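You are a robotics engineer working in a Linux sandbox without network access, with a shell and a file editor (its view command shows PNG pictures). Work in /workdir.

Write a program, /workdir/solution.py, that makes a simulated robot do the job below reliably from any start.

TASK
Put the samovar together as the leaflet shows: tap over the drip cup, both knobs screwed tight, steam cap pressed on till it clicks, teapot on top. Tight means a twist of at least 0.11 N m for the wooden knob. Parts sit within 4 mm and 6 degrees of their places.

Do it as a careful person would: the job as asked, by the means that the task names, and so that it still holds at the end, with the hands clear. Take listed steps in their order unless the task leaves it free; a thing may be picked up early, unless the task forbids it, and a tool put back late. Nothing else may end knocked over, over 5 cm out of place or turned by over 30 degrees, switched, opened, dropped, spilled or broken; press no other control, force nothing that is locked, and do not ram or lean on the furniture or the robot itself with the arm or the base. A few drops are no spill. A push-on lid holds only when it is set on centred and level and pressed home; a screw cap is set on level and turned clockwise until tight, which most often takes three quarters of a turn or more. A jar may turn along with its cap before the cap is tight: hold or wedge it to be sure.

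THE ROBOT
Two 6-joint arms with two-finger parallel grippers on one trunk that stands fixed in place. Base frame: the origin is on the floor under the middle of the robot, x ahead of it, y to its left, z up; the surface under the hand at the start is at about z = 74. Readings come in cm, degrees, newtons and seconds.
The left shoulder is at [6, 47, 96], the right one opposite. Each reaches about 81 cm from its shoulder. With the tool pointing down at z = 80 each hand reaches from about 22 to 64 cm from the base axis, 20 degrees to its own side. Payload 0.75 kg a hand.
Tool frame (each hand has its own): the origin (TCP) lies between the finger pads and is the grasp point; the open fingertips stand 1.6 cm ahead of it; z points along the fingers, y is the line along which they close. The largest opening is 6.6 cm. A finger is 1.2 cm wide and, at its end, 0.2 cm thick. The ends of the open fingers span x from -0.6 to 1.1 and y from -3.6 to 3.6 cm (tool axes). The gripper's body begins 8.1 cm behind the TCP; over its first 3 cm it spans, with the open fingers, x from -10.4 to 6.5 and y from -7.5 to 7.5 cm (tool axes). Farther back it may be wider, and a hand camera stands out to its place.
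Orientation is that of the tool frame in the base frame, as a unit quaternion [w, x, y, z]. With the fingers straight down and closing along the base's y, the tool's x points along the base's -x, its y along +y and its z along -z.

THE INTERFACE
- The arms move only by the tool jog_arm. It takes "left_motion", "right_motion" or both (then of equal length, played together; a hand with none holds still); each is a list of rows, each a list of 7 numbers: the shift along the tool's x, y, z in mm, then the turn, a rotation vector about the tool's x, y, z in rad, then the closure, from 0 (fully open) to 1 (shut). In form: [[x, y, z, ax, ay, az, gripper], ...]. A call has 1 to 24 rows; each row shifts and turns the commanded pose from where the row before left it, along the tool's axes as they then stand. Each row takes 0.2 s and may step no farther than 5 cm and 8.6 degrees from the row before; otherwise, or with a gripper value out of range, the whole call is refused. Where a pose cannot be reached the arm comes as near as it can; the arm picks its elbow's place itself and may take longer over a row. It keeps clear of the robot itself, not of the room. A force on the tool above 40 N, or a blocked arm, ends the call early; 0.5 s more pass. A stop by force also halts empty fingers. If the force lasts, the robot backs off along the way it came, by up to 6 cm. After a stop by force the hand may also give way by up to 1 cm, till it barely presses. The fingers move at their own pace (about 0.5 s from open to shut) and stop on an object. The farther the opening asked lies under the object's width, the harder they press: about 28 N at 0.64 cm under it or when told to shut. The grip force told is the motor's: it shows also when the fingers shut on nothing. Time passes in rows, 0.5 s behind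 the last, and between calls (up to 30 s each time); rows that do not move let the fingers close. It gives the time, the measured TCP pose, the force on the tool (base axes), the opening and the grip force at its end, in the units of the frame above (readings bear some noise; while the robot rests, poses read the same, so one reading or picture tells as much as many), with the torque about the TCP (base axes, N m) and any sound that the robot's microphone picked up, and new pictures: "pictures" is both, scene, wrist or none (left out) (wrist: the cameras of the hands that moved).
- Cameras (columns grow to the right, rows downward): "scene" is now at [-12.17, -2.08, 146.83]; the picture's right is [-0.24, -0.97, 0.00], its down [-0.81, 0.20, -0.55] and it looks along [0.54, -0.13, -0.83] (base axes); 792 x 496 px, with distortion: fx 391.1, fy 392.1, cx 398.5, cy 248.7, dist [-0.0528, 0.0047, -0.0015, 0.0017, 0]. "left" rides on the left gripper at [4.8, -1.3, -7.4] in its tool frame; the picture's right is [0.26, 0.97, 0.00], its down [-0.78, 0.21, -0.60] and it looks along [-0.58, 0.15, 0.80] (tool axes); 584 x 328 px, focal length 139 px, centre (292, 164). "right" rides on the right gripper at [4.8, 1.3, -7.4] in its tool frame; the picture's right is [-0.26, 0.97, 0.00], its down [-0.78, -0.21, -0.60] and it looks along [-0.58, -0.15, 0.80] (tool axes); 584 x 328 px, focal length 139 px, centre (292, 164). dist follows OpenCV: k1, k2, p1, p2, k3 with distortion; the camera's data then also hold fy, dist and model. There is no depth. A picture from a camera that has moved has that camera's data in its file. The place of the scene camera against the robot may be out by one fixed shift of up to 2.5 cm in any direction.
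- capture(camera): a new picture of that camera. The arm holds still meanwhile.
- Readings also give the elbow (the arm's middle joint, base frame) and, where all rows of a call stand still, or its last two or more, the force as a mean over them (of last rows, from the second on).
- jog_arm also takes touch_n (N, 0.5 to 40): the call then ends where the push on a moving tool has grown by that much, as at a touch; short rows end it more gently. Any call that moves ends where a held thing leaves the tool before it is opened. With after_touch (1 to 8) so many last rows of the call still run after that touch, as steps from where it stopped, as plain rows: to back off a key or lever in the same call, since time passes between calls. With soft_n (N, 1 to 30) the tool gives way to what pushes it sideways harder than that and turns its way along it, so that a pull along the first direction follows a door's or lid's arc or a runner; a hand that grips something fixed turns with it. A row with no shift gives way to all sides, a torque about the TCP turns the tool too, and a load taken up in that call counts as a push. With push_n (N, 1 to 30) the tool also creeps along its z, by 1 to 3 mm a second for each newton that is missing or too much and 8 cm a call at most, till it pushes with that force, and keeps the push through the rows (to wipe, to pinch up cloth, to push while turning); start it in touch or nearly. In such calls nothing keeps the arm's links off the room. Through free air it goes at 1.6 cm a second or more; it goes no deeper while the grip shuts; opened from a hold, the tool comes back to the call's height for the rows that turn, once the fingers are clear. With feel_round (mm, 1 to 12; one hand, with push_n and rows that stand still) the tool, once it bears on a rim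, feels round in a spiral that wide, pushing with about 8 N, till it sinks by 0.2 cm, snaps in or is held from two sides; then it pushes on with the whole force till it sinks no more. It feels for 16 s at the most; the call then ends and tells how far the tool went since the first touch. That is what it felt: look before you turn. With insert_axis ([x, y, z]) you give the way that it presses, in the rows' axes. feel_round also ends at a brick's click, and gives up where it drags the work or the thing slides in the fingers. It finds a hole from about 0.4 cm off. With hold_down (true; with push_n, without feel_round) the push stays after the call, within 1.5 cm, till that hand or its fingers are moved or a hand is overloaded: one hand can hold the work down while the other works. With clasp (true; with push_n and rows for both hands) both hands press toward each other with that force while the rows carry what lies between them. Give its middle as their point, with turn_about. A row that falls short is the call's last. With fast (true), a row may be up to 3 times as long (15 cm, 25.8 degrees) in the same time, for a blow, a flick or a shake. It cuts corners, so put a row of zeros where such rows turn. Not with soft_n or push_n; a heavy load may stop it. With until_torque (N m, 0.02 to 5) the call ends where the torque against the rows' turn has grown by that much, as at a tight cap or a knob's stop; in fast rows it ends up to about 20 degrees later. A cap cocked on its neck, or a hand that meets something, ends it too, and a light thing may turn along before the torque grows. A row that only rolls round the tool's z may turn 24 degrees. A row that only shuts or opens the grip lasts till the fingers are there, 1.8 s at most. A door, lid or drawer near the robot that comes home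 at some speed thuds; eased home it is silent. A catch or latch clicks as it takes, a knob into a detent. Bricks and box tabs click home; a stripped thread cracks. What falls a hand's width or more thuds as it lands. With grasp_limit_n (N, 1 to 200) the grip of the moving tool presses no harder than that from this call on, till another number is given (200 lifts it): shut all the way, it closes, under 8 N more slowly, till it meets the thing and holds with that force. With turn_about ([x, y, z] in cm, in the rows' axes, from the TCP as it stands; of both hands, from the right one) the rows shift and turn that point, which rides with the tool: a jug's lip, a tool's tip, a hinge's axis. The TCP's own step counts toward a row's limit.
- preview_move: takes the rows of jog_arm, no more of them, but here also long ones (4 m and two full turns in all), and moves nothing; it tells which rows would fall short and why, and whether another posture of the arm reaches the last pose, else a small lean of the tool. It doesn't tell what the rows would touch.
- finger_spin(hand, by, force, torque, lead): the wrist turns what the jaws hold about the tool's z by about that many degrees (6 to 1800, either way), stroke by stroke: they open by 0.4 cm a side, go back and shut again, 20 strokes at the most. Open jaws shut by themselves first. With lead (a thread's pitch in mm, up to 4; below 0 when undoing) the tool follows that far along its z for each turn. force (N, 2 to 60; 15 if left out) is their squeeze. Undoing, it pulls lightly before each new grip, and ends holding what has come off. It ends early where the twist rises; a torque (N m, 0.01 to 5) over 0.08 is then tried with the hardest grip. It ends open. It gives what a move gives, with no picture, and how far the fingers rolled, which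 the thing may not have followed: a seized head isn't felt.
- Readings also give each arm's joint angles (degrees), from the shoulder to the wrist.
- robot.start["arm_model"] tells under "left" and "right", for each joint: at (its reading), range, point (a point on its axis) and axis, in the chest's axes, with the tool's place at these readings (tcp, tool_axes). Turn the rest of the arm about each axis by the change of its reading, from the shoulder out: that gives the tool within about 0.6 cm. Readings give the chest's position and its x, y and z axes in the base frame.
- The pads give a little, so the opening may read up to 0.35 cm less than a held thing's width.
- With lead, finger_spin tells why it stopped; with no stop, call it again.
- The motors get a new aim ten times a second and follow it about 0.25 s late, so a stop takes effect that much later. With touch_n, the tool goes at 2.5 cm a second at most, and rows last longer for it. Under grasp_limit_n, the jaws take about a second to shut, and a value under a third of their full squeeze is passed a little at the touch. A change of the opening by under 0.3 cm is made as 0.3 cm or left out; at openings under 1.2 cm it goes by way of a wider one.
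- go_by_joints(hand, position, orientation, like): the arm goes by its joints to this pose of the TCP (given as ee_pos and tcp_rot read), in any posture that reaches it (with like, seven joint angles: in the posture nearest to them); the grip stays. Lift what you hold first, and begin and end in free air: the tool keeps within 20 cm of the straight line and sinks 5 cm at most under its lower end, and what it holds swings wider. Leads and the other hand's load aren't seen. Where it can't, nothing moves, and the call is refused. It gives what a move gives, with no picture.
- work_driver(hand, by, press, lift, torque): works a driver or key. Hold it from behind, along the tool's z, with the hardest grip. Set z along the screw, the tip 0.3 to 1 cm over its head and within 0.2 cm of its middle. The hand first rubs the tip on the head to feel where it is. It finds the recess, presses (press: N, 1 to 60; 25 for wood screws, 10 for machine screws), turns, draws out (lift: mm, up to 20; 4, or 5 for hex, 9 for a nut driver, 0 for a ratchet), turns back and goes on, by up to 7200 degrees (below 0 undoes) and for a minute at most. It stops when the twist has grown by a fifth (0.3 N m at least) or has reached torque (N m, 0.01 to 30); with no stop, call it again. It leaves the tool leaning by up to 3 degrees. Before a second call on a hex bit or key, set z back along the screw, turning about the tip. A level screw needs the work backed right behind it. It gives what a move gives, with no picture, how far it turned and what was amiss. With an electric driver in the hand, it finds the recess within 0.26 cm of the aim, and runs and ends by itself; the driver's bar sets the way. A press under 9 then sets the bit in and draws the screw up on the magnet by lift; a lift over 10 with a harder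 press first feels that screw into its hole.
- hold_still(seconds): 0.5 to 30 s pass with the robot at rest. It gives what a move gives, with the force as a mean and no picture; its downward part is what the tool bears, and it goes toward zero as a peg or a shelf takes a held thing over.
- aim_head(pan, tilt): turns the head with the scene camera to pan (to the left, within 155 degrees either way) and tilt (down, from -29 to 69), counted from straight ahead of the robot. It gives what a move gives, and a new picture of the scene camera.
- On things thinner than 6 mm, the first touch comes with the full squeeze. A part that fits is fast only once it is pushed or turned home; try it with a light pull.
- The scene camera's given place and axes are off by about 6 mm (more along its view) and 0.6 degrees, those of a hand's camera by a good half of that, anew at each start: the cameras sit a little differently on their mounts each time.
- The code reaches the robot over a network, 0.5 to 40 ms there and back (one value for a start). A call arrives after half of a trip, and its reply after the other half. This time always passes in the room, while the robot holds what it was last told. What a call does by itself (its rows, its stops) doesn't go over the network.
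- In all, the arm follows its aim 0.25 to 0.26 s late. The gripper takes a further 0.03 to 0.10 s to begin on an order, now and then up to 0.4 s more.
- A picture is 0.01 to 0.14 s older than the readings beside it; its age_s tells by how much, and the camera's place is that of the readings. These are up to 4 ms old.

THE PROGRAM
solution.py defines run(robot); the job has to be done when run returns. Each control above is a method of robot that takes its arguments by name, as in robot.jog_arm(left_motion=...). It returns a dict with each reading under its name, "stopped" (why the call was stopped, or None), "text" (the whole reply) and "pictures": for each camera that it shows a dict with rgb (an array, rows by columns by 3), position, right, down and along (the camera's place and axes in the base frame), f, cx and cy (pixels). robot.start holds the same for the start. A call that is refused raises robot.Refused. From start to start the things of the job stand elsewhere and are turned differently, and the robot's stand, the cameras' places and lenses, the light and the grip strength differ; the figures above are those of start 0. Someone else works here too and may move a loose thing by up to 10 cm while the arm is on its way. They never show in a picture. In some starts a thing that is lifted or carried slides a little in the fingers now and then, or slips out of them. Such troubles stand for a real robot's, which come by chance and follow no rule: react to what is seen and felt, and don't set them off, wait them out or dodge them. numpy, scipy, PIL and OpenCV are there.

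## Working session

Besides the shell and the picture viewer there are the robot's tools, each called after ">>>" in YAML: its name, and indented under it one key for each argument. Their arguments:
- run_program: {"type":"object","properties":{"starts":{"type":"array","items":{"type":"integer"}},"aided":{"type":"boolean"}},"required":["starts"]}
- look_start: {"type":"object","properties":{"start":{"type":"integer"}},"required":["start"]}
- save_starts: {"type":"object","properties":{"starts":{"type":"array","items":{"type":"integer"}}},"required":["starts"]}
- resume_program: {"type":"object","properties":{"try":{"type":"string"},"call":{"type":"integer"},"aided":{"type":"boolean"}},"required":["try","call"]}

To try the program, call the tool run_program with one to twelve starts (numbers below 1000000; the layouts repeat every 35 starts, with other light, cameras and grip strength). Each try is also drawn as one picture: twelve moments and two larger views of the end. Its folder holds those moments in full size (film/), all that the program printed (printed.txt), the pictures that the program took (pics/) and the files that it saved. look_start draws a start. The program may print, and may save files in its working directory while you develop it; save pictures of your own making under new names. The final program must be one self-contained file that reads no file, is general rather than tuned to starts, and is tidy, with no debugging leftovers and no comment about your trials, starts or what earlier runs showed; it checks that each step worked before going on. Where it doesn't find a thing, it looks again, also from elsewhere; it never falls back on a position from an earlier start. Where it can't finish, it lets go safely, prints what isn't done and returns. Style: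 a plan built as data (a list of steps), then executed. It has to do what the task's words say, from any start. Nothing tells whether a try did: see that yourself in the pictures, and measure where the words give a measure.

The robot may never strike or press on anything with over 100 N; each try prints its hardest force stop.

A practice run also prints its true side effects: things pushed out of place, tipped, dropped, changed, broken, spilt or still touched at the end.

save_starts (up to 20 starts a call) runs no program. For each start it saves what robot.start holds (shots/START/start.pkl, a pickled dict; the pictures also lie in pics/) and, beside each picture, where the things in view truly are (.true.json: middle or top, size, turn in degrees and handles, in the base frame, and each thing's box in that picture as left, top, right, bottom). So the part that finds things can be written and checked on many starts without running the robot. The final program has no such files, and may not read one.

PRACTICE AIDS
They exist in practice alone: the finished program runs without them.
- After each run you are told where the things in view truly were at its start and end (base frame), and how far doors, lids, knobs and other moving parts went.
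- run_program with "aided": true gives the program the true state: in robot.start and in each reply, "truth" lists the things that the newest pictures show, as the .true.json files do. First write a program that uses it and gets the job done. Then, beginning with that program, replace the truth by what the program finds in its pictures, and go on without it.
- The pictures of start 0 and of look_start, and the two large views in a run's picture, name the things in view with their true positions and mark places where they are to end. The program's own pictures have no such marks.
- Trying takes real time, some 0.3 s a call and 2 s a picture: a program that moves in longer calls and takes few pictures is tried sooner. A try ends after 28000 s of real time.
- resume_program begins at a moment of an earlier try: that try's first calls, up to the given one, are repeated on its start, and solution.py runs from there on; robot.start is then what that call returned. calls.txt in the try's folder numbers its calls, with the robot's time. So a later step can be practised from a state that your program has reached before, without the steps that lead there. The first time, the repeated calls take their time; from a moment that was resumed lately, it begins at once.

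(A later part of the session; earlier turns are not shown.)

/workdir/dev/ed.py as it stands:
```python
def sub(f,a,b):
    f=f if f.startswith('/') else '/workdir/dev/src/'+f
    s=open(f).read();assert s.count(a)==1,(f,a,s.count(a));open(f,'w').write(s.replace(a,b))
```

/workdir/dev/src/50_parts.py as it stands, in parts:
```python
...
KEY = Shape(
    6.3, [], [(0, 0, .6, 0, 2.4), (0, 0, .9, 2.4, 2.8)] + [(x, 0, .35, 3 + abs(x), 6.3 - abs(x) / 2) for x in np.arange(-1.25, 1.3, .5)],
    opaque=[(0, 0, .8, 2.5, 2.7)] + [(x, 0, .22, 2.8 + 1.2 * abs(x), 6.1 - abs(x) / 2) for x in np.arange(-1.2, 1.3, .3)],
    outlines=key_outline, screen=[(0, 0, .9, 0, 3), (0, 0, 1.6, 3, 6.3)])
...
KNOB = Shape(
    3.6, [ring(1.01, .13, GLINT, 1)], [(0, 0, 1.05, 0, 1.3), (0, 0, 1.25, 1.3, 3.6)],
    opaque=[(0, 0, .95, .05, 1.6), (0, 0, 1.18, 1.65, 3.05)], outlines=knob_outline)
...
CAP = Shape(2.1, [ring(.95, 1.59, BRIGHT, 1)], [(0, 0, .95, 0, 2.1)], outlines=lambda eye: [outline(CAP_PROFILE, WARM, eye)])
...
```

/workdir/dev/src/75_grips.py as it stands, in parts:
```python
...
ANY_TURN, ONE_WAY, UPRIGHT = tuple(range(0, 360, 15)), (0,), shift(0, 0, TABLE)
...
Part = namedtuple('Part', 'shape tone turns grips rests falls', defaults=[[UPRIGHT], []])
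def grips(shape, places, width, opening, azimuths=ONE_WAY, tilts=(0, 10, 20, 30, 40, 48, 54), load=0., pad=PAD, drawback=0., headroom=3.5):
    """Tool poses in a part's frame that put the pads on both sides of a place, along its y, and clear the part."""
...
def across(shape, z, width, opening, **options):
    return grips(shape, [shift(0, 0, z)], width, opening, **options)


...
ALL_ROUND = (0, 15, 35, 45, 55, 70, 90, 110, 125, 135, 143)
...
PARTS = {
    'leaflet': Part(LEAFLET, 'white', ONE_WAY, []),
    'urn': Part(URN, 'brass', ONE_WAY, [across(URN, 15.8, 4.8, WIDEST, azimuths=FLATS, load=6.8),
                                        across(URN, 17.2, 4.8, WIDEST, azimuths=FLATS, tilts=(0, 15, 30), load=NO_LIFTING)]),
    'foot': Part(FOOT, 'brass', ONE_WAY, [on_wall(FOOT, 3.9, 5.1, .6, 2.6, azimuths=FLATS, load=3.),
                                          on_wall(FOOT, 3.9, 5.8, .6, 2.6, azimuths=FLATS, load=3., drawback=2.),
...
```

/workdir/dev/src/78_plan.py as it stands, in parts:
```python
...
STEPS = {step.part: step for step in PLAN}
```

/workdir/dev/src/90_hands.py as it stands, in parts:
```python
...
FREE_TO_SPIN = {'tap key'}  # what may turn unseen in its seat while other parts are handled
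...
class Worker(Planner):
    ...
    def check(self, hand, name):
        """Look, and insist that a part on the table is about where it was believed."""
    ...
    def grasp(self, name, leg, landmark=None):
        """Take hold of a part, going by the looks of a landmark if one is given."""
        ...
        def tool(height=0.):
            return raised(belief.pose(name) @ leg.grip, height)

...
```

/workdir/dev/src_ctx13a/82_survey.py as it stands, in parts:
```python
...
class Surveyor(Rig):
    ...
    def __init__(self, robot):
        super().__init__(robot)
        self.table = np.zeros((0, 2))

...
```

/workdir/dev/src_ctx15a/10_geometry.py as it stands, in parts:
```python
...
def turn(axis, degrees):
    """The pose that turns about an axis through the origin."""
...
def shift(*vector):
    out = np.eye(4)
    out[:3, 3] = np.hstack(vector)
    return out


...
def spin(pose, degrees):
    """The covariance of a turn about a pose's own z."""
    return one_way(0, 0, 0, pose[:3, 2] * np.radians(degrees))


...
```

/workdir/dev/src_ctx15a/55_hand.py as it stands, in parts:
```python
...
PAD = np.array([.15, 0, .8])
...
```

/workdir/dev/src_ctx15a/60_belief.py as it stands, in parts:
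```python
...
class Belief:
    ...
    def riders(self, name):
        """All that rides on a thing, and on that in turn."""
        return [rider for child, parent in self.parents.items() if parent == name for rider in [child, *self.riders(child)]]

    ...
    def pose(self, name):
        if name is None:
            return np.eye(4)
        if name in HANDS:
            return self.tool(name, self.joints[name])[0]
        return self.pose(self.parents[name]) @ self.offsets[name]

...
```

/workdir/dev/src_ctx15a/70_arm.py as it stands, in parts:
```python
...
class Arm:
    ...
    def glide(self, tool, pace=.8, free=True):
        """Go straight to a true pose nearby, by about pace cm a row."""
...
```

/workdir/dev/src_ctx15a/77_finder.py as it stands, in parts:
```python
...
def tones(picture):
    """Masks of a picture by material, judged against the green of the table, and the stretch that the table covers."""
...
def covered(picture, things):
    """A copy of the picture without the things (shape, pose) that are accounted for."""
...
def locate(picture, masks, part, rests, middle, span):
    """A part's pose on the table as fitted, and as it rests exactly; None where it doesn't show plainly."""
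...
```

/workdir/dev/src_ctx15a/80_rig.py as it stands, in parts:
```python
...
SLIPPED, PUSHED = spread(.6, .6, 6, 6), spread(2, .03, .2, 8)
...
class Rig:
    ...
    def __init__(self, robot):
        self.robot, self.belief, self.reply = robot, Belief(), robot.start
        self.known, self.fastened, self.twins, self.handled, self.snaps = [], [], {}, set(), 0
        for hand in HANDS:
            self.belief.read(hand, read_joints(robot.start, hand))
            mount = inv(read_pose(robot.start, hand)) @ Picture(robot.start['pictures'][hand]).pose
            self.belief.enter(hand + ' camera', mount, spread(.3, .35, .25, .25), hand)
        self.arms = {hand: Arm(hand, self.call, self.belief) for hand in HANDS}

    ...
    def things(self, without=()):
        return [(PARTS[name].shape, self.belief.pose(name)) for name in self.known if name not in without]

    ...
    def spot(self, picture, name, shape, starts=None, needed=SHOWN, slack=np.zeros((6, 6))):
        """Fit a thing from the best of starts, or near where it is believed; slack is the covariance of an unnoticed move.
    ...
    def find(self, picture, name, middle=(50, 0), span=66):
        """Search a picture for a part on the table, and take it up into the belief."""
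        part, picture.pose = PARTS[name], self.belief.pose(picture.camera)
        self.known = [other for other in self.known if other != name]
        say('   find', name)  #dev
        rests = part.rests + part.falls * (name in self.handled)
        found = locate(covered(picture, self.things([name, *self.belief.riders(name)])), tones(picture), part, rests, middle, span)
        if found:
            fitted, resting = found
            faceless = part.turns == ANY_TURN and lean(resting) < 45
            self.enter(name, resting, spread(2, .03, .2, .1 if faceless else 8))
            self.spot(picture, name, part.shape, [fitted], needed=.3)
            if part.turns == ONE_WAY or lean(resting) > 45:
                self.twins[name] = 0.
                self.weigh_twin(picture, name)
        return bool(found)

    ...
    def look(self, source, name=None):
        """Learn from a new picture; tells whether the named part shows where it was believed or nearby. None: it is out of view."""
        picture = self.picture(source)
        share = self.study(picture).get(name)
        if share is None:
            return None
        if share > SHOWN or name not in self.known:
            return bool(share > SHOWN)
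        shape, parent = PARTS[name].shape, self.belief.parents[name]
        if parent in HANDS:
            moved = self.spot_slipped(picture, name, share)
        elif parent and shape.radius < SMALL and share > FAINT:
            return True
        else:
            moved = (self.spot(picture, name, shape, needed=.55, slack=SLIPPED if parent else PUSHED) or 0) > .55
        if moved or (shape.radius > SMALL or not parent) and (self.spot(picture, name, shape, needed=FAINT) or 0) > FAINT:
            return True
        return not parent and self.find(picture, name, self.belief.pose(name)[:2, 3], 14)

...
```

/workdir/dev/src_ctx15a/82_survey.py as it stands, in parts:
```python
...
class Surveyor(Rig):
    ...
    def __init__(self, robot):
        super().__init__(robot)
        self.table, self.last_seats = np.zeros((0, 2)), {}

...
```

```bash
cd /workdir/dev; cat src/75_grips.py src/65_room.py; cat cq.py
```

```text
# ---------------------------------------------------------------- grips

Grips = namedtuple('Grips', 'tools width opening rise load drawback')
ANY_TURN, ONE_WAY, UPRIGHT = tuple(range(0, 360, 15)), (0,), shift(0, 0, TABLE)
FLATS = ANY_TURN[1::2]  # the round parts have twelve sides, and keep their turn only in a grip on two of these
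NO_LIFTING = 99.  # the load of a grip that serves only to slide or turn a part
# turns: those that leave the part as it was; rests: the ways in which it may be laid out; falls: those in which it may land
Part = namedtuple('Part', 'shape tone turns grips rests falls', defaults=[[UPRIGHT], []])


def grips(shape, places, width, opening, azimuths=ONE_WAY, tilts=(0, 10, 20, 30, 40, 48, 54), load=0., pad=PAD, drawback=0., headroom=3.5):
    """Tool poses in a part's frame that put the pads on both sides of a place, along its y, and clear the part."""
    tilts = sorted({sign * tilt for tilt in tilts for sign in (1, -1)})
    tools = np.array([turn(Z, azimuth) @ place @ turn(Y, tilt) @ DOWN @ shift(-pad)
                      for place in places for azimuth in azimuths for tilt in tilts])
    balls = hand_balls(opening)
    tools = tools[clearance(apply(tools, balls[:, :3]), balls[:, 3], [(shape, np.eye(4))], False) > .02]
    return Grips(tools, width, opening, shape.height - places[0][2, 3] + headroom, load, drawback)


def across(shape, z, width, opening, **options):
    return grips(shape, [shift(0, 0, z)], width, opening, **options)


def on_wall(shape, radius, z, width, opening, **options):
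    return grips(shape, [shift(0, radius, z), shift(0, -radius, z)], width, opening, **options)


def lying(height, axis, tilt):
    return shift(0, 0, TABLE + height) @ turn(axis, tilt)


ALL_ROUND = (0, 15, 35, 45, 55, 70, 90, 110, 125, 135, 143)
KNOB_PART = Part(KNOB, 'brown', ANY_TURN, [
    across(KNOB, 2.3, 2.5, 4.4, tilts=ALL_ROUND, pad=PAD * Z),
    grips(KNOB, [shift(0, 0, 1.8) @ turn(X, side) for side in (90, -90)], 3.6, 5.4, tilts=(0,), pad=.9 * Z)],
    rests=[UPRIGHT, lying(1.26, Y, 92)])
KEY_BY_FACES = across(KEY, 4.6, .54, 3., tilts=(0, 10, 20, 30, 40, 48, 54, 75))
KEY_PART = Part(KEY, 'brass', (0, 180), [
    KEY_BY_FACES, across(KEY, 4.5, 3.2, 5., azimuths=(90,), tilts=(48, 54, 100), pad=np.array([.3, 0, 1.25]), drawback=4.)],
    falls=[lying(1.35, X, 99.5), lying(.44, Y, 75)])
CAP_PART = Part(CAP, 'brass', ANY_TURN, [across(CAP, 1.2, 1.9, 3.8, tilts=(0, 10, 20, 30, 40, 48, 54, 70, 90, 110, 135))],
                falls=[lying(.94, Y, 89), lying(1.79, Y, 135.5)])
PARTS = {
    'leaflet': Part(LEAFLET, 'white', ONE_WAY, []),
    'urn': Part(URN, 'brass', ONE_WAY, [across(URN, 15.8, 4.8, WIDEST, azimuths=FLATS, load=6.8),
                                        across(URN, 17.2, 4.8, WIDEST, azimuths=FLATS, tilts=(0, 15, 30), load=NO_LIFTING)]),
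    'foot': Part(FOOT, 'brass', ONE_WAY, [on_wall(FOOT, 3.9, 5.1, .6, 2.6, azimuths=FLATS, load=3.),
                                          on_wall(FOOT, 3.9, 5.8, .6, 2.6, azimuths=FLATS, load=3., drawback=2.),
                                          grips(FOOT, shift(CUP, 2.5) @ turn(Z, FLATS), 5.2, WIDEST, load=1., drawback=5.5)]),
    'ring lid': Part(LID, 'brass', ONE_WAY, [across(LID, 2.25, 5.8, WIDEST, azimuths=FLATS, load=2., headroom=5.)]),
    'teapot': Part(TEAPOT, 'white', ONE_WAY, [across(TEAPOT, 7.8, 5.45, WIDEST, azimuths=FLATS, load=1.5)]),
    'crown': Part(CROWN, 'brass', ANY_TURN, [on_wall(CROWN, 4.15, 4.3, .25, 2., load=.8)]),
    'key block': Part(BLOCK, 'wood', (0, 180), []),
    'grate': Part(GRATE, 'black', ANY_TURN, [across(GRATE, 1.7, 1.2, 3., load=.8)]),
    'teapot lid': Part(TEAPOT_LID, 'white', ANY_TURN, [across(TEAPOT_LID, 2.5, 1.56, 3.4)]),
    'ash pan': Part(PAN, 'steel', ANY_TURN, [across(PAN, 1.4, 1.1, 2.4, tilts=(0, 8, 16)), across(PAN, 1.3, 5.2, WIDEST)]),
    'tap key': KEY_PART,
    'first knob': KNOB_PART,
    'second knob': KNOB_PART,
    'steam cap': CAP_PART,
}
# ---------------------------------------------------------------- room

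PLATFORM_FRONT, PLATFORM_TOP, PLATFORM_MARGIN = 18., 83.3, 1.
MOST_TORQUE = 10.55  # N m with which the shoulder still lifts


def shape_gaps(shape, points):
    """Distances from points in a shape's own frame to its solid."""
    x, y, radius, bottom, top, bore = shape.solid.T
    reach = np.hypot(points[..., :1] - x, points[..., 1:2] - y)
    out = np.maximum(reach - radius, bore - reach)
    up = np.maximum(points[..., 2:] - top, bottom - points[..., 2:])
    return np.where((out > 0) & (up > 0), np.hypot(out, up), np.maximum(out, up)).min(-1)


def shape_balls(shape):
    """Balls on the rims and walls of a shape's drums."""
    return np.array([(x + (radius - .2) * np.cos(angle), y + (radius - .2) * np.sin(angle), z, .2)
                     for x, y, radius, bottom, top, _ in shape.solid
                     for angle in np.linspace(0, 2 * np.pi, int(3 + 2.5 * radius), endpoint=False)
                     for z in np.linspace(bottom + .2, top - .2, int(1.7 + (top - bottom) / 3))])


def clearance(points, radii, things, fixtures=True, enough=4.):
    """The least gap from each set of balls to things (shape, pose) and to the table and the robot's platform."""
    gaps = np.full(points.shape[:-1], 99.)
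    if fixtures:
        ahead, above = points[..., 0] - PLATFORM_FRONT, points[..., 2] - PLATFORM_TOP
        gaps = np.minimum(points[..., 2] - TABLE, np.maximum(ahead, above) - PLATFORM_MARGIN)
    for shape, pose in things:
        middle = pose[:3, 3] + pose[:3, 2] * shape.height / 2
        near = norm(points - middle, axis=-1) < np.hypot(shape.radius, shape.height / 2) + radii + enough
        if near.any():
            gaps[near] = np.minimum(gaps[near], shape_gaps(shape, apply(inv(pose), points[near])))
    return np.minimum((gaps - radii).min(-1), enough)


class Route:
    """Ways for an arm, with the balls and the load (N) on its tool, from one set of joint angles to another among things.

    A way is a list of stretches, each a row of joint angles that the arm passes without a halt.
    """

    def __init__(self, hand, start, goal, balls, load, things):
        self.hand, self.start, self.goal, self.balls, self.load, self.things = hand, start, goal, balls, load, things
        self.ends = chain(hand, np.array([start, goal]))[-1]
        self.end_gaps = clearance(*arm_balls(hand, np.array([start, goal]), balls), things, enough=2.5) - .3
        self.shortfalls = {}

    def needed(self, joints):
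        """The gap to keep; less near an end that has less."""
        distances = norm(chain(self.hand, joints)[-1][..., None, :3, 3] - self.ends[:, :3, 3], axis=-1)
        return np.minimum((self.end_gaps + .3 * distances).min(-1), 2.5)

    def shortfall(self, start, end):
        key = start.tobytes() + end.tobytes()
        if key not in self.shortfalls:
            joints = np.linspace(start, end, int(abs((end - start) * JOINT_SWEEP).sum() / 1.5) + 2)
            self.shortfalls[key] = (self.needed(joints) - clearance(*arm_balls(self.hand, joints, self.balls), self.things)).max(initial=0)
        return self.shortfalls[key]

    def short_way(self):
        """The shortest clear way with at most one corner over each end; None if there is none."""
        def corners(tool):
            inward = unit((SHOULDERS[self.hand] - tool[:3, 3]) * [1, 1, 0])
            tools = [shift(inward * back + Z * up) @ tool for up in (0, 4, 8, 13, 19, 26) for back in (0, 4, 10, 18)]
            return [[]] + [[corner] for corner in solve(self.hand, np.array(tools[1:])) if leeway(corner) > -3]

        paths = [[self.start, *first, *second, self.goal] for first, second in itertools.product(*map(corners, self.ends))]
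        paths.sort(key=lambda path: norm(np.diff(path, axis=0) * JOINT_SWEEP, axis=1).sum() + 3 * len(path))
        best, least = None, .7
        for path in paths:
            legs = list(zip(path, path[1:]))
            if least and all(self.shortfall(*leg) < least for leg in legs[::2] + legs[1::2]):
                best, least = [np.linspace(*leg, 9) for leg in legs], max(self.shortfall(*leg) for leg in legs)
        return best

    def safe_way(self, risk):
        """The clear way with the least risk, which is told for tool poses; if it can, it keeps the load from tipping."""
        steps = strides(chain(self.hand, np.linspace(self.start, self.goal, 9))[-1])
        shares = np.linspace(0, 1, int(max(norm(steps[:, :2].sum(0)) / 3, norm(steps[:, 3:], axis=1).sum() / .2)) + 3)
        first, last = self.ends
        *_, sine, cosine = Rotation.from_matrix(last[:3, :3] @ first[:3, :3].T).as_quat()
        twist = np.degrees(steps[:, 5].sum())
        twist += wrap(np.degrees(2 * np.arctan2(sine, cosine)) - twist)
        tipping = between(first, turn(Z, -twist) @ last)
        level = np.array([turn(Z, twist * share) @ nudge(first, tipping * share) for share in shares])
        for tools in (level, chain(self.hand, np.linspace(self.start, self.goal, len(shares)))[-1]):
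            path = self.thread(tools, risk)
            if len(path) and all(self.shortfall(*leg) < .7 for leg in zip(path, path[1:])):
                say('  safe way', tools is level)  #dev
                return [path]
        say('  NO safe way')  #dev
        return None

    def thread(self, tools, risk):
        """The joint angles of the cheapest way through a grid of places round the straight line, with the tool turned as in tools."""
        first, last = self.ends[:, :3, 3]
        count = int(abs(last[2] - first[2]) / 3) + 2
        levels = np.sort(np.r_[np.linspace(first[2], last[2], count), max(first[2], last[2]) + np.arange(3, 19, 3)])
        sideways = np.outer(np.arange(-15, 16, 3), turn(Z, heading(last - first))[:3, 1])
        grid = np.tile(tools[:, None, None], (1, len(sideways), len(levels), 1, 1))
        grid[..., :3, 3] = np.linspace(first, last, len(tools))[:, None, None] + sideways[:, None]
        grid[..., 2, 3] = levels
        joints = solve(self.hand, grid)
        costs = np.ravel([risk(poses) + self.crowding(angles) for poses, angles in zip(grid, joints)])
        cells, joints = np.indices(grid.shape[:3]).reshape(3, -1).T, joints.reshape(-1, 6)
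        pairs = cKDTree(cells).query_pairs(1.8, output_type='ndarray')
        pairs = pairs[np.isfinite(costs[pairs]).all(1) & (np.ptp(joints[pairs], axis=1).max(1) < 40)]
        graph = csr_matrix((costs[pairs].sum(1) * norm(np.ptp(cells[pairs], axis=1), axis=1), pairs.T), (len(costs),) * 2)
        source, target = (norm(grid - end, axis=(-1, -2)).argmin() for end in self.ends)
        onward, nodes = csgraph.dijkstra(graph, False, target, True)[1], [source]
        while onward[nodes[-1]] >= 0:
            nodes.append(onward[nodes[-1]])
        path = joints[nodes]
        path[1:-1] = (path[:-2] + 2 * path[1:-1] + path[2:]) / 4
        return path if len(path) > 1 else []

    def crowding(self, joints):
        """What speaks against these joint angles for their nearness to things, to the joints' limits and to the shoulder's."""
        balls, needed, slack = arm_balls(self.hand, joints, self.balls), self.needed(joints), leeway(joints)
        spare, ends = clearance(*balls, self.things, False, 6) - needed, np.array([self.start, self.goal])
        strength = torques(self.hand, ends, self.load)[:, 1].max(initial=MOST_TORQUE) - torques(self.hand, joints, self.load)[..., 1]
        free = (spare > 0) & (clearance(*balls, []) > needed - .4) & (slack > leeway(ends).min(initial=0) - 3) & (strength > -.05)
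        return np.where(free, 12 * np.exp(-spare.clip(0) / 1.2) + 3 * np.exp(-slack.clip(0) / 5) + 3 * np.exp(-strength.clip(0) / .3), np.inf)
exec(open('lib.py').read())
class R:
    start={}
w,_=restore(R,open('/workdir/runs/051_start243/ck916.pkl','rb').read());w.failed=[]
for extra in (0,1):
    if extra: CAP_PART.grips.append(grips(CAP, [shift(0, 0, 1.05) @ turn(X, side) for side in (90, -90)], 2.1, 3.8, tilts=(0,), pad=np.array([.15,0,1.]),drawback=2.))
    for rest in CAP_PART.falls:
        o=[]
        for yaw in range(-5,350,45):
            w.belief.offsets['steam cap']=shift(56.9,22,0)@turn(Z,yaw)@shift(-1,0,0)@rest
            l=w.next_leg('steam cap');o.append(f'{l.cost:.0f}')
        print(extra,round(lean(rest)),*o)
w,_=restore(R,open('/workdir/runs/051_start244/ck797.pkl','rb').read())
print(w.table.round())
n='teapot lid';leg=w.next_leg(n);print(leg.cost,180-lean(leg.goal@leg.grip))
def way(leg,show=True):
    h=leg.hand;a=solve(h,raised(w.belief.pose(n)@leg.grip,3));b=solve(h,raised(leg.goal@leg.grip,3.1))
    own=shape_balls(PARTS[n].shape);balls=np.vstack([hand_balls(1.4),np.c_[apply(inv(leg.grip),own[:,:3]),own[:,3]]])
    keep=w.belief.offsets[n];things=w.things([n]);w.belief.offsets[n]=inv(leg.grip)
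    r=Route(h,a,b,balls,0,things).safe_way(lambda t:w.risk(n,t))[0];T=chain(h,r)[-1];k=w.risk(n,T);w.belief.offsets[n]=keep
    P=(T@inv(leg.grip))[:,:3,3]
    if show:
        for p,x,j in zip(P,k,r): print(p.round(),x.round(1),j.round())
    return (k[1:]*norm(np.diff(P,axis=0),axis=1)).sum(),P[:,0].min()
print(way(leg))
```

```bash
cd /workdir/dev; cp -r src src_ctx16a; cat src/77_finder.py; grep -n "def covered" -A22 src/*.py | head -60
```

```text
# ---------------------------------------------------------------- finder

PLAIN = 1.  # likeness and share of marks, added, from which a part counts as found


def tones(picture):
    """Masks of a picture by material, judged against the green of the table, and the stretch that the table covers."""
    rgb = cv2.GaussianBlur(picture.rgb, (0, 0), .6) + 4
    green = (rgb[..., 1] > 1.17 * rgb[..., 0]) & (rgb[..., 1] > rgb[..., 2]) & (picture.free > 0)
    ratio = np.log(rgb / np.median(rgb[green if green.any() else ~green], 0))
    light = ratio[..., 1]
    red, blue = ratio[..., 0] - light, ratio[..., 2] - light
    grey, black = (red > .14) & (red < .6) & (blue > -.05), (light < -.55) & (blue > -.25) & (red + blue > .1) & (red < .5)
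    table = (red < .14) & (abs(blue) < .3) & (light < .4) & ~black & (picture.free > 0)
    _, labels, sizes, _ = cv2.connectedComponentsWithStats(cv2.erode(table.astype(np.uint8), np.ones((3, 3))))
    stretch = np.isin(labels, 1 + np.flatnonzero(sizes[1:, 4] > sizes[1:, 4].max(initial=0) / 6)).astype(np.uint8)
    if stretch.any():
        cv2.fillConvexPoly(stretch, cv2.convexHull(cv2.findNonZero(stretch)), 1)
    return {'table': table, 'stretch': stretch, 'black': black,
            'steel': grey & (abs(light) < .6), 'white': grey & (light > .35),
            'brass': (blue < -.45) & (red > .1) & (red < .8 - .3 * (blue + .45)),
            'brown': (red > .5) & (light < -.1) & (blue > -1.2), 'wood': (red > .45) & (light > -.3) & (abs(blue + .45) < .35)}


def hide_platform(picture):
    pixels = np.indices(picture.free.shape[::-1]).T
    picture.free[picture.on_level(pixels, PLATFORM_TOP)[:, 0].reshape(picture.free.shape) < PLATFORM_FRONT - .5] = 0


def values_at(image, picture, points):
    """An image's values where points show; 0 where they don't."""
    pixels = picture.project(points)
    shown = picture.sees(pixels)
    column, row = np.moveaxis(np.rint(pixels * shown[..., None]).astype(int), -1, 0)
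    return image[row, column] * shown


def hulls(picture, shape, pose, margin=0.):
    """The outlines, in pixels, of a shape's drums that lie ahead of the camera."""
    circle = turn(Z, range(0, 360, 30))[:, :3, 0]
    drums = [apply(pose, np.vstack([circle * (radius + margin) + (x, y, z) for z in (bottom - margin, top + margin)]))
             for x, y, radius, bottom, top, _ in shape.solid]
    drums = [drum[(drum - picture.pose[:3, 3]) @ picture.pose[:3, 2] > 1] for drum in drums]
    return [cv2.convexHull(np.rint(picture.project(drum).clip(-3e3, 3e3)).astype(np.int32)) for drum in drums if len(drum)]


def covered(picture, things):
    """A copy of the picture without the things (shape, pose) that are accounted for."""
    rest = copy.copy(picture)
    rest.free = picture.free.copy()
    for shape, pose in things:
        for hull in hulls(picture, shape, pose, .3):
            cv2.fillConvexPoly(rest.free, hull, 0)
    return rest


def likeness(picture, masks, part, pose):
    """How well a part's silhouette is filled with its material and surrounded by table; at most 1."""
    layers = np.zeros((3, *picture.free.shape), np.uint8)
    for layer, margin in zip(layers, (-.1, .15, .8 + part.shape.radius / 15)):
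        for hull in hulls(picture, part.shape, pose, margin):
            cv2.fillConvexPoly(layer, hull, 1)
    left, top, width, height = cv2.boundingRect(layers[2])
    box = np.s_[top:top + height, left:left + width]
    inside, edge, near, free = (image[box] > 0 for image in (*layers, picture.free))
    own, other = masks[part.tone][box], ~masks['table'][box]
    if (inside & free).sum() < .55 * inside.sum() + 5 or not (near & ~edge & free).any():
        return -1.
    return (.6 * own + .4 * other)[inside & free].mean() - (.6 * own + .6 * other)[near & ~edge & free].mean() - .3 * (~free[inside]).mean()


def candidates(picture, masks, part, rest, middle, span):
    """Poses on the table within span of middle at which a part would show in its own colour."""
    shape, centre = part.shape, apply(rest, part.shape.height / 2 * Z[None])
    pitch = np.clip(shape.radius / 5, .4, 1)
    places = np.mgrid[-span:span:pitch, -span:span:pitch, :1].reshape(3, -1).T + [*middle, 0]
    places = places[(places[:, 0] > PLATFORM_FRONT - 2) & (places[:, 0] < 85) & (abs(places[:, 1]) < 65)]
    fill = cv2.blur(((.7 * masks[part.tone] + .3 * ~masks['table']) * masks['stretch']).astype(np.float32), (3, 3))
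    core = centre * Z + np.vstack([np.eye(3), -np.eye(3)]) * min(shape.radius / 2, 4)
    places = places[values_at(fill, picture, core + places[:, None]).mean(1) > .3]
    period = 360 / len(part.turns) if lean(rest) < 1 else 360
    yaws = np.arange(0, period if period > 15 and shape is not LID else 1, min(80 / shape.radius, 22.5))
    poses = np.concatenate([placed_at(places + yaw * Z, shift(-centre[0, :2], 0) @ rest) for yaw in yaws])
    points = shape_balls(shape)[:, :3]
    merits = values_at(fill, picture, apply(poses, points[::len(points) // 50 + 1])).mean(1)
    middles, chosen = np.tile(places, (len(yaws), 1)), []
    for _ in range(6):
        if merits.max(initial=0) > .35:
            near = np.flatnonzero(norm(middles - middles[merits.argmax()], axis=1) < shape.radius + 1)
            near = near[np.argsort(-merits[near])]
            best_by_yaw = np.unique(near // len(places), return_index=True)[1]
            chosen += list(poses[np.union1d(near[:30:3], near[best_by_yaw * (lean(rest) > 45)])])
            merits[near] = 0
    return sorted(chosen, key=lambda pose: -likeness(picture, masks, part, pose))


def swung(shape, pose, yaw):
    """A pose turned about the vertical through the middle of the shape's axis."""
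    middle = pose[:3, 3] + pose[:3, 2] * shape.height / 2
    return shift(middle) @ turn(Z, yaw) @ shift(-middle) @ pose


def evidence(share, seen):
    """What a fit's marks say for it; those that are missing speak against it."""
    return seen * (share - .4)


def locate(picture, masks, part, rests, middle, span):
    """A part's pose on the table as fitted, and as it rests exactly; None where it doesn't show plainly."""
    def fit(start):
        pose, _, share, seen = refine(picture, part.shape, start, start, spread(1, .1, 1.5, 12))
        return likeness(picture, masks, part, pose), share, seen, pose

    found = []
    for rest in rests:
        fits = [fit(pose) for pose in candidates(picture, masks, part, rest, middle, span)[:8 if lean(rest) > 45 else 4]]
        alike, share, _, pose = max(fits, key=lambda fit: fit[0] + fit[1], default=(-1, 0, 0, None))
        if alike + share > .5 and (part.turns != ANY_TURN or lean(pose) > 45):
            if part.shape is LID:
                fits = [fit(best_turn(picture, lid_pins(), pose, 180)[0])]
            else:
                fits += [fit(swung(part.shape, pose, yaw)) for yaw in np.arange(0, 360, 15 if part.shape.radius > 6 else 30)]
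            most = max(fit[2] for fit in fits)
            alike, share, _, pose = max(fits, key=lambda fit: fit[0] + evidence(*fit[1:3]) / most)
        if alike + share > PLAIN:
            found.append((alike + share, pose, placed_at(np.array([[*pose[:2, 3], heading((pose @ inv(rest))[:3, 0])]]), rest)[0]))
        say('    locate', f'{alike:.2f} {share:.2f}', None if pose is None else pose[:3, 3])  #dev
    return max(found, key=lambda fit: fit[0])[1:] if found else None


def vanished(picture, masks, shape, pose):
    """Whether bare table shows where a thing should be."""
    inside = np.zeros_like(picture.free)
    for hull in hulls(picture, shape, pose, -.1):
        cv2.fillConvexPoly(inside, hull, 1)
    shown = inside & picture.free > 0
    return shown.sum() > .3 * inside.sum() + 10 and masks['table'][shown].mean() > .65


def table_points(picture, masks, reach):
    """Places at which a picture shows the table, up to reach times as far from the camera as that is high."""
    rows, columns = np.nonzero(cv2.erode((masks['table'] & masks['stretch']).astype(np.uint8), np.ones((5, 5)))[::3, ::3])
    points = picture.on_level(np.c_[np.r_[columns, 0], np.r_[rows, 0]] * 3, TABLE)[:-1]
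    return points[norm(points - picture.pose[:3, 3], axis=1) < reach * (picture.pose[2, 3] - TABLE), :2]


def locate_leaflet(picture, masks):
    """The leaflet's pose, from the line on which its white face meets the table; None if there is none."""
    poses = placed_at(np.mgrid[55:95., -50:51:2, -135:-44:3].reshape(3, -1).T, shift(0, 0, TABLE))
    along = np.linspace(-20, 20, 14)
    face = apply(poses, np.array([(x, -9.65 + .45 * z, z) for x in along for z in (.5, 3)]))
    front = apply(poses, np.array([(x, -10.6, 0) for x in along] + [(x, -9, 0) for x in (-24, -22.5, 22.5, 24)]))
    merits = values_at(masks['white'], picture, face).mean(1) + values_at(masks['table'], picture, front).mean(1)
    return poses[merits.argmax()] if merits.max() > 1.3 else None
src/77_finder.py:47:def covered(picture, things):
src/77_finder.py-48-    """A copy of the picture without the things (shape, pose) that are accounted for."""
src/77_finder.py-49-    rest = copy.copy(picture)
src/77_finder.py-50-    rest.free = picture.free.copy()
src/77_finder.py-51-    for shape, pose in things:
src/77_finder.py-52-        for hull in hulls(picture, shape, pose, .3):
src/77_finder.py-53-            cv2.fillConvexPoly(rest.free, hull, 0)
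src/77_finder.py-54-    return rest
src/77_finder.py-55-
src/77_finder.py-56-
src/77_finder.py-57-def likeness(picture, masks, part, pose):
src/77_finder.py-58-    """How well a part's silhouette is filled with its material and surrounded by table; at most 1."""
src/77_finder.py-59-    layers = np.zeros((3, *picture.free.shape), np.uint8)
src/77_finder.py-60-    for layer, margin in zip(layers, (-.1, .15, .8 + part.shape.radius / 15)):
src/77_finder.py-61-        for hull in hulls(picture, part.shape, pose, margin):
src/77_finder.py-62-            cv2.fillConvexPoly(layer, hull, 1)
src/77_finder.py-63-    left, top, width, height = cv2.boundingRect(layers[2])
src/77_finder.py-64-    box = np.s_[top:top + height, left:left + width]
src/77_finder.py-65-    inside, edge, near, free = (image[box] > 0 for image in (*layers, picture.free))
src/77_finder.py-66-    own, other = masks[part.tone][box], ~masks['table'][box]
src/77_finder.py-67-    if (inside & free).sum() < .55 * inside.sum() + 5 or not (near & ~edge & free).any():
src/77_finder.py-68-        return -1.
src/77_finder.py-69-    return (.6 * own + .4 * other)[inside & free].mean() - (.6 * own + .6 * other)[near & ~edge & free].mean() - .3 * (~free[inside]).mean()
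```

```bash
cd /workdir/dev; cat g.sh; cat ck2.sh; diff <(cat src_ctx15a/90_hands.py) src/90_hands.py; diff src_ctx15a/80_rig.py src/80_rig.py
```

```text
#!/bin/bash
# g.sh RUN a b [spot regex] [exclude regex]: compact log between calls a and b
f=$(ls -d /workdir/runs/$1*|head -1)/say.txt
awk -v a=$2 -v b=$3 -v sp="${4:-NOPE}" -v ex="${5:-inch|dip |pins|locate|  find|twin|TURN|sprang|  drag |opened|  width|SOUND|  press}" '{n=substr($1,2)+0} n>=a&&n<=b{ if ($2=="spot") {if ($0~sp) print} else if ($0!~ex) print}' $f | sed 's/\[ */[/g; s/  */ /g; s/ \]/]/g; s/true-fit/tf/; s/belief-err/be/; s/TRUE z \[[^]]*\]/T/' | cut -c1-${W:-175}
#!/bin/bash
# ck2.sh RUNDIR:N:LAST ...: last.py with several checkpoints, chosen by the joint readings at the resumed start
python3 - "$@" <<'P'
import sys,base64,zlib
out="import base64,zlib\nCKS=[\n"
for a in sys.argv[1:]:
    r,n,l=a.split(':')
    out+=f"({n},{l!r},'{base64.b64encode(zlib.compress(open(f'/workdir/runs/{r}/ck{n}.pkl','rb').read())).decode()}'),\n"
out+='''])
_run3=run
def run(robot):
    global CK,LAST
    c=[(sum(abs(pickle.loads(b)[0]['belief']['joints'][h]-read_joints(robot.start,h)).sum() for h in HANDS),n,l,b) for n,l,s in CKS for b in [zlib.decompress(base64.b64decode(s))]]
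    d,n,LAST,CK=min(c);LOG.extend([None]*n);say('resumed',n,LAST,d);_run3(robot)
'''
open('/workdir/dev/last.py','w').write(out.replace('])\n_run3',']\n_run3'))
P
4c4
< RELEASE_HEIGHTS = {'drop': .35, 'rest': .25, 'centre': .25, 'stand': -.15}  # cm over the seat
---
> RELEASE_HEIGHTS = {'drop': .75, 'rest': .25, 'centre': .25, 'stand': -.15}  # cm over the seat
12a13
> FREE_TO_SPIN = {'tap key'}  # what may turn unseen in its seat while other parts are handled
21c22
<         self.held = None
---
>         self.held, self.shaken = None, set()
68c69,70
<     def grasp(self, name, leg):
---
>     def grasp(self, name, leg, landmark=None):
>         """Take hold of a part, going by the looks of a landmark if one is given."""
78c80
<         self.check(leg.hand, name)
---
>         self.check(leg.hand, landmark or name)
80c82
<         self.check(leg.hand, name)
---
>         self.check(leg.hand, landmark or name)
95a98
>         self.shaken = FREE_TO_SPIN - {name}
102,103c105,106
<         place = inv(belief.pose(under)) @ leg.goal
<         self.grasp(name, leg)
---
>         place, landmark = inv(belief.pose(under)) @ leg.goal, under if name in FREE_TO_SPIN else name
>         self.grasp(name, leg, landmark)
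120c123
<         self.look(leg.hand, name)
---
>         self.look(leg.hand, landmark)
132,133c135,138
<         point = apply(belief.pose(name) @ leg.grip, PAD[None])[0]
<         belief.gauge(name, leg.hand, point, arm.tool[:3, 1], (arm.tool[:3, 3] - point) @ arm.tool[:3, 1], .04)
---
>         midway = [leg.grip @ shift(PAD)] + [np.eye(4)] * (leg.grips is KEY_BY_FACES)
>         for place in midway:
>             point = (belief.pose(name) @ place)[:3, 3]
>             belief.gauge(name, leg.hand, point, arm.tool[:3, 1], (arm.tool[:3, 3] - point) @ arm.tool[:3, 1], .04)
251c256
<         felt_home = leg.final and approach.height < .5 and PARTS[name].shape.radius < SMALL
---
>         felt_home = leg.final and (approach.height < .5 or approach.gives_way) and PARTS[name].shape.radius < SMALL
```

```bash
cd /workdir/dev; cat > e_.py <<'E'
from ed import sub
sub('90_hands.py','''    def grasp(self, name, leg, landmark=None):
        """Take hold of a part, going by the looks of a landmark if one is given."""
''','''    def grasp(self, name, leg):
''')
sub('90_hands.py','''        self.check(leg.hand, landmark or name)
        arm.glide(tool(grips.rise - 2))
        self.check(leg.hand, landmark or name)
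''','''        self.check(leg.hand, name)
        arm.glide(tool(grips.rise - 2))
        self.check(leg.hand, name)
''')
sub('90_hands.py','''        place, landmark = inv(belief.pose(under)) @ leg.goal, under if name in FREE_TO_SPIN else name
        self.grasp(name, leg, landmark)
''','''        place = inv(belief.pose(under)) @ leg.goal
        self.grasp(name, leg)
''')
sub('90_hands.py','self.look(leg.hand, landmark)','self.look(leg.hand, name)')
sub('80_rig.py','''            moved = (self.spot(picture, name, shape, needed=.55, slack=SLIPPED if parent else PUSHED) or 0) > .55
''','''            slack = PUSHED if not parent else spin(self.belief.pose(name), 15) if shape is KEY else SLIPPED
            moved = (self.spot(picture, name, shape, needed=.55, slack=slack) or 0) > .55
''')
sub('80_rig.py','''        self.known, self.fastened, self.twins, self.handled, self.snaps = [], [], {}, set(), 0
''','''        self.known, self.fastened, self.handled, self.snaps = [], [], set(), 0
        self.twins, self.last_seats = {}, {}
''')
sub('82_survey.py','self.table, self.last_seats = np.zeros((0, 2)), {}','self.table = np.zeros((0, 2))')
sub('80_rig.py','''        found = locate(covered(picture, self.things([name, *self.belief.riders(name)])), tones(picture), part, rests, middle, span)
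''','''        others = self.things([name, *self.belief.riders(name)])
        others += [(PARTS[lost].shape, self.belief.pose(STEPS[lost].onto) @ seat) for lost, seat in self.last_seats.items()]
        found = locate(covered(picture, others), tones(picture), part, rests, middle, span)
''')
sub('75_grips.py','''CAP_PART = Part(CAP, 'brass', ANY_TURN, [across(CAP, 1.2, 1.9, 3.8, tilts=(0, 10, 20, 30, 40, 48, 54, 70, 90, 110, 135))],
                falls=''','''CAP_PART = Part(CAP, 'brass', ANY_TURN, [
    across(CAP, 1.2, 1.9, 3.8, tilts=(0, 10, 20, 30, 40, 48, 54, 70, 90, 110, 135)),
    by_ends(CAP, 2.1, 3.8, pad=np.array([.15, 0, 1.]), drawback=2.)],
    falls=''')
sub('75_grips.py','''    across(KNOB, 2.3, 2.5, 4.4, tilts=ALL_ROUND, pad=PAD * Z),
    grips(KNOB, [shift(0, 0, 1.8) @ turn(X, side) for side in (90, -90)], 3.6, 5.4, tilts=(0,), pad=.9 * Z)],
''','''    across(KNOB, 2.3, 2.5, 4.4, tilts=ALL_ROUND, pad=PAD * Z), by_ends(KNOB, 3.6, 5.4, pad=.9 * Z)],
''')
sub('75_grips.py','''def lying(''','''def by_ends(shape, length, opening, **options):
    return grips(shape, shift(0, 0, length / 2) @ turn(X, (90, -90)), length, opening, tilts=(0,), **options)


def lying(''')
E
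python3 e_.py; echo > last.py; ./build.sh main.py last.py; cat lib.py; sed -n '13,$p' cq.py > /tmp/b.py; (sed -n '1,3p' cq.py; cat /tmp/b.py) > cq2.py; python3 cq2.py
```

```text
import glob,sys
for f in sorted(glob.glob('/workdir/dev/src/*.py'))+['/workdir/dev/devhooks.py']: exec(compile(open(f).read(),f,'exec'))
from mont import montage
def say(*a): pass
SH={n:(KNOB if n=='knob' else PARTS[n].shape) for n in TN.values()}
def load(run):
    d=glob.glob(f'/workdir/runs/{run}*')[0];return pickle.load(open(d+'/log.pkl','rb'))
def mask(p,tool,w):
    for hull, side in itertools.product(FINGER_HULLS, (1, -1)):
        c=apply(tool,(np.array(hull)+Y*w/2)*[1,side,1]);cv2.fillConvexPoly(p.free,cv2.convexHull(np.clip(p.project(c),-3e3,3e3).astype(np.int32)),0)
    p.free=cv2.erode(p.free,np.ones((5,5)));p.free[285:]=0
def truecam(r,h,P0,mount,skip=()):
    p=Picture(r['pictures'][h],P0.copy());mask(p,P0@inv(mount),r[h+'_width'])
    A=[(SH[TN[t['name']]],tpose(t),t) for t in r['truth'] if t['name'] in TN]
    T=[(s,g) for s,g,t in A if t['tilt'] in (0,92) and norm(g[:3,3]-P0[:3,3])<60 and TN[t['name']] not in skip]
    def marks():
        L=[placed_marks(p,s,g,[(a,b) for a,b,_ in A if b is not g]) for s,g in T];return [np.concatenate(x) for x in zip(*L)]
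    if not T or len(marks()[0])<60: return None
    for reach,blur in ((9,2.5),(7,2.),(5,1.5),(4,1.5),(3,1.),(2,.7),(1.5,.7),(1.5,.7)):
        P,px,nr,ti=marks();off,pl=edge_offsets(p,px,nr,ti,reach,blur);J=-pixel_slopes(p,P,nr,p.pose[:3,3]);e=off*.4
        for _ in range(5):
            w=pl/(1+(e/(.3*reach))**2)**2;H=J.T*w@J+np.diag([1,1,1,300,300,300]);d=np.linalg.solve(H,J.T*w@off);e=off-J@d
        p.pose=nudge(p.pose,d)
    return p.pose,(pl*np.exp(-(e/.8)**2)).mean(),len(P),H
def mounts(LOGV,start):
    r=pickle.load(open(f'/workdir/shots/{start%35}/start.pkl','rb'))
    M={}
    for i,name,camera,cp,pose,_,_,_ in LOGV:
        if name in HANDS: M[name]=inv(pose)@cp
    return M
[[ 91. -55.]
 [ 90.  67.]
 [ 89.  69.]
 [ 86.  70.]
 [ 76.  70.]
 [ 23.  70.]
 [ 21.  70.]
 [ 21.  68.]
 [ 21.  67.]
 [ 21.  56.]
 [ 21.  27.]
 [ 21. -43.]
 [ 22. -55.]
 [ 22. -56.]
 [ 22. -57.]
 [ 72. -56.]
 [ 90. -56.]]
1.7739997057468002 39.819868438063395
[ 24. -23.  77.] 6.2 [ 41.  33. 105.  17.  79.  18.]
[ 27. -24.  78.] 4.7 [ 38.  34. 101.  14.  82.  16.]
[ 29. -25.  80.] 4.7 [35. 33. 98. 13. 87. 15.]
[ 30. -26.  83.] 5.6 [34. 30. 96. 12. 92. 15.]
[ 29. -25.  86.] 6.9 [35. 26. 96. 13. 95. 17.]
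[ 27. -24.  89.] 8.9 [38. 22. 97. 14. 98. 20.]
[ 24. -23.  91.] 11.2 [ 42.  18.  97.  16. 101.  23.]
[ 22. -21.  94.] 13.2 [ 49.  18.  93.  15. 106.  23.]
[ 20. -18.  94.] 14.9 [ 56.  20.  88.  14. 109.  21.]
[ 18. -16.  94.] 16.7 [ 62.  24.  83.  12. 112.  18.]
[ 17. -13.  94.] 18.2 [ 68.  27.  77.   9. 115.  13.]
[ 17. -12.  94.] 18.1 [ 71.  31.  70.   4. 118.   6.]
[ 17. -11.  94.] 17.4 [ 73.  34.  65.  -1. 121.  -2.]
[18. -9. 94.] 16.6 [ 76.  37.  59.  -7. 122. -12.]
[19. -8. 94.] 15.4 [ 77.  39.  56. -14. 122. -22.]
[22. -8. 94.] 13.7 [ 77.  40.  55. -20. 120. -33.]
[23. -6. 94.] 12.8 [ 78.  40.  55. -26. 116. -42.]
[24. -5. 95.] 12.6 [ 79.  40.  54. -30. 113. -51.]
[24. -4. 97.] 12.8 [ 80.  39.  51. -34. 111. -62.]
[ 25.  -2. 100.] 13.3 [ 81.  38.  48. -37. 110. -73.]
[ 26.  -1. 103.] 15.9 [ 82.  37.  44. -40. 108. -83.]
[ 26.   1. 106.] 16.5 [ 82.  36.  39. -41. 105. -95.]
[ 28.   2. 109.] 16.9 [  80.   36.   34.  -40.  102. -107.]
[ 30.   2. 111.] 16.7 [  77.   34.   32.  -37.   97. -119.]
[ 34.   3. 111.] 15.9 [  72.   30.   39.  -32.   87. -129.]
[ 37.   3. 109.] 14.6 [  67.   26.   51.  -26.   73. -138.]
(np.float64(936.1086953707088), np.float64(16.684712479253314))
```

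```bash
cd /workdir/dev; grep -n "CAP\b" src/50_parts.py; grep -n "^CAP" -A6 src/50_parts.py; cat /workdir/runs/051_start246/printed.txt | tail -20; grep -n "STEP\|TROUBLE" /workdir/runs/051_start246/say.txt | cut -c1-150
```

```text
110:CAP = Shape(2.1, [ring(.95, 1.59, BRIGHT, 1)], [(0, 0, .95, 0, 2.1)], outlines=lambda eye: [outline(CAP_PROFILE, WARM, eye)])
112:    2.1, [ring(.95, 1.59, EITHER, 1), ring(.43, 2.1, EITHER)], CAP.solid, outlines=lambda eye: [outline(CAP_PROFILE, EITHER, eye)])
109:CAP_PROFILE = [(.89, 0), (.92, 1.59), (.43, 2.1)]
110:CAP = Shape(2.1, [ring(.95, 1.59, BRIGHT, 1)], [(0, 0, .95, 0, 2.1)], outlines=lambda eye: [outline(CAP_PROFILE, WARM, eye)])
111:CAP_BEFORE_BRASS = Shape(
112-    2.1, [ring(.95, 1.59, EITHER, 1), ring(.43, 2.1, EITHER)], CAP.solid, outlines=lambda eye: [outline(CAP_PROFILE, EITHER, eye)])
113-CROWN = Shape(
114-    4.5, [ring(4.25, 4.5, WARM), ring(2.57, 3.19, DARK)],
115-    [(0, 0, 4.25, 3.2, 4.5, 4.05), (0, 0, 4.25, 2.8, 3.2, 2.55), (0, 0, 2.9, 0, 2.8, 2.55)],
116-    screen=[(0, 0, 4.35, 2.8, 4.5), (0, 0, 3, 0, 2.8)])
117-TEAPOT = Shape(
The samovar is put together.
3:[3] STEP foot t 4.6
293:[191] STEP ash pan t 360.9
353:[228] STEP grate t 422.2
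405:[262] STEP urn t 464.8
467:[309] STEP tap key t 538.5
533:[357] STEP ring lid t 597.2
594:[406] STEP first knob t 668.2
750:[555] STEP second knob t 866.1
953:[731] STEP steam cap t 1111.1
1304:[904] STEP crown t 1369.7
1365:[937] STEP teapot t 1414.7
1450:[993] STEP teapot lid t 1486.3
```

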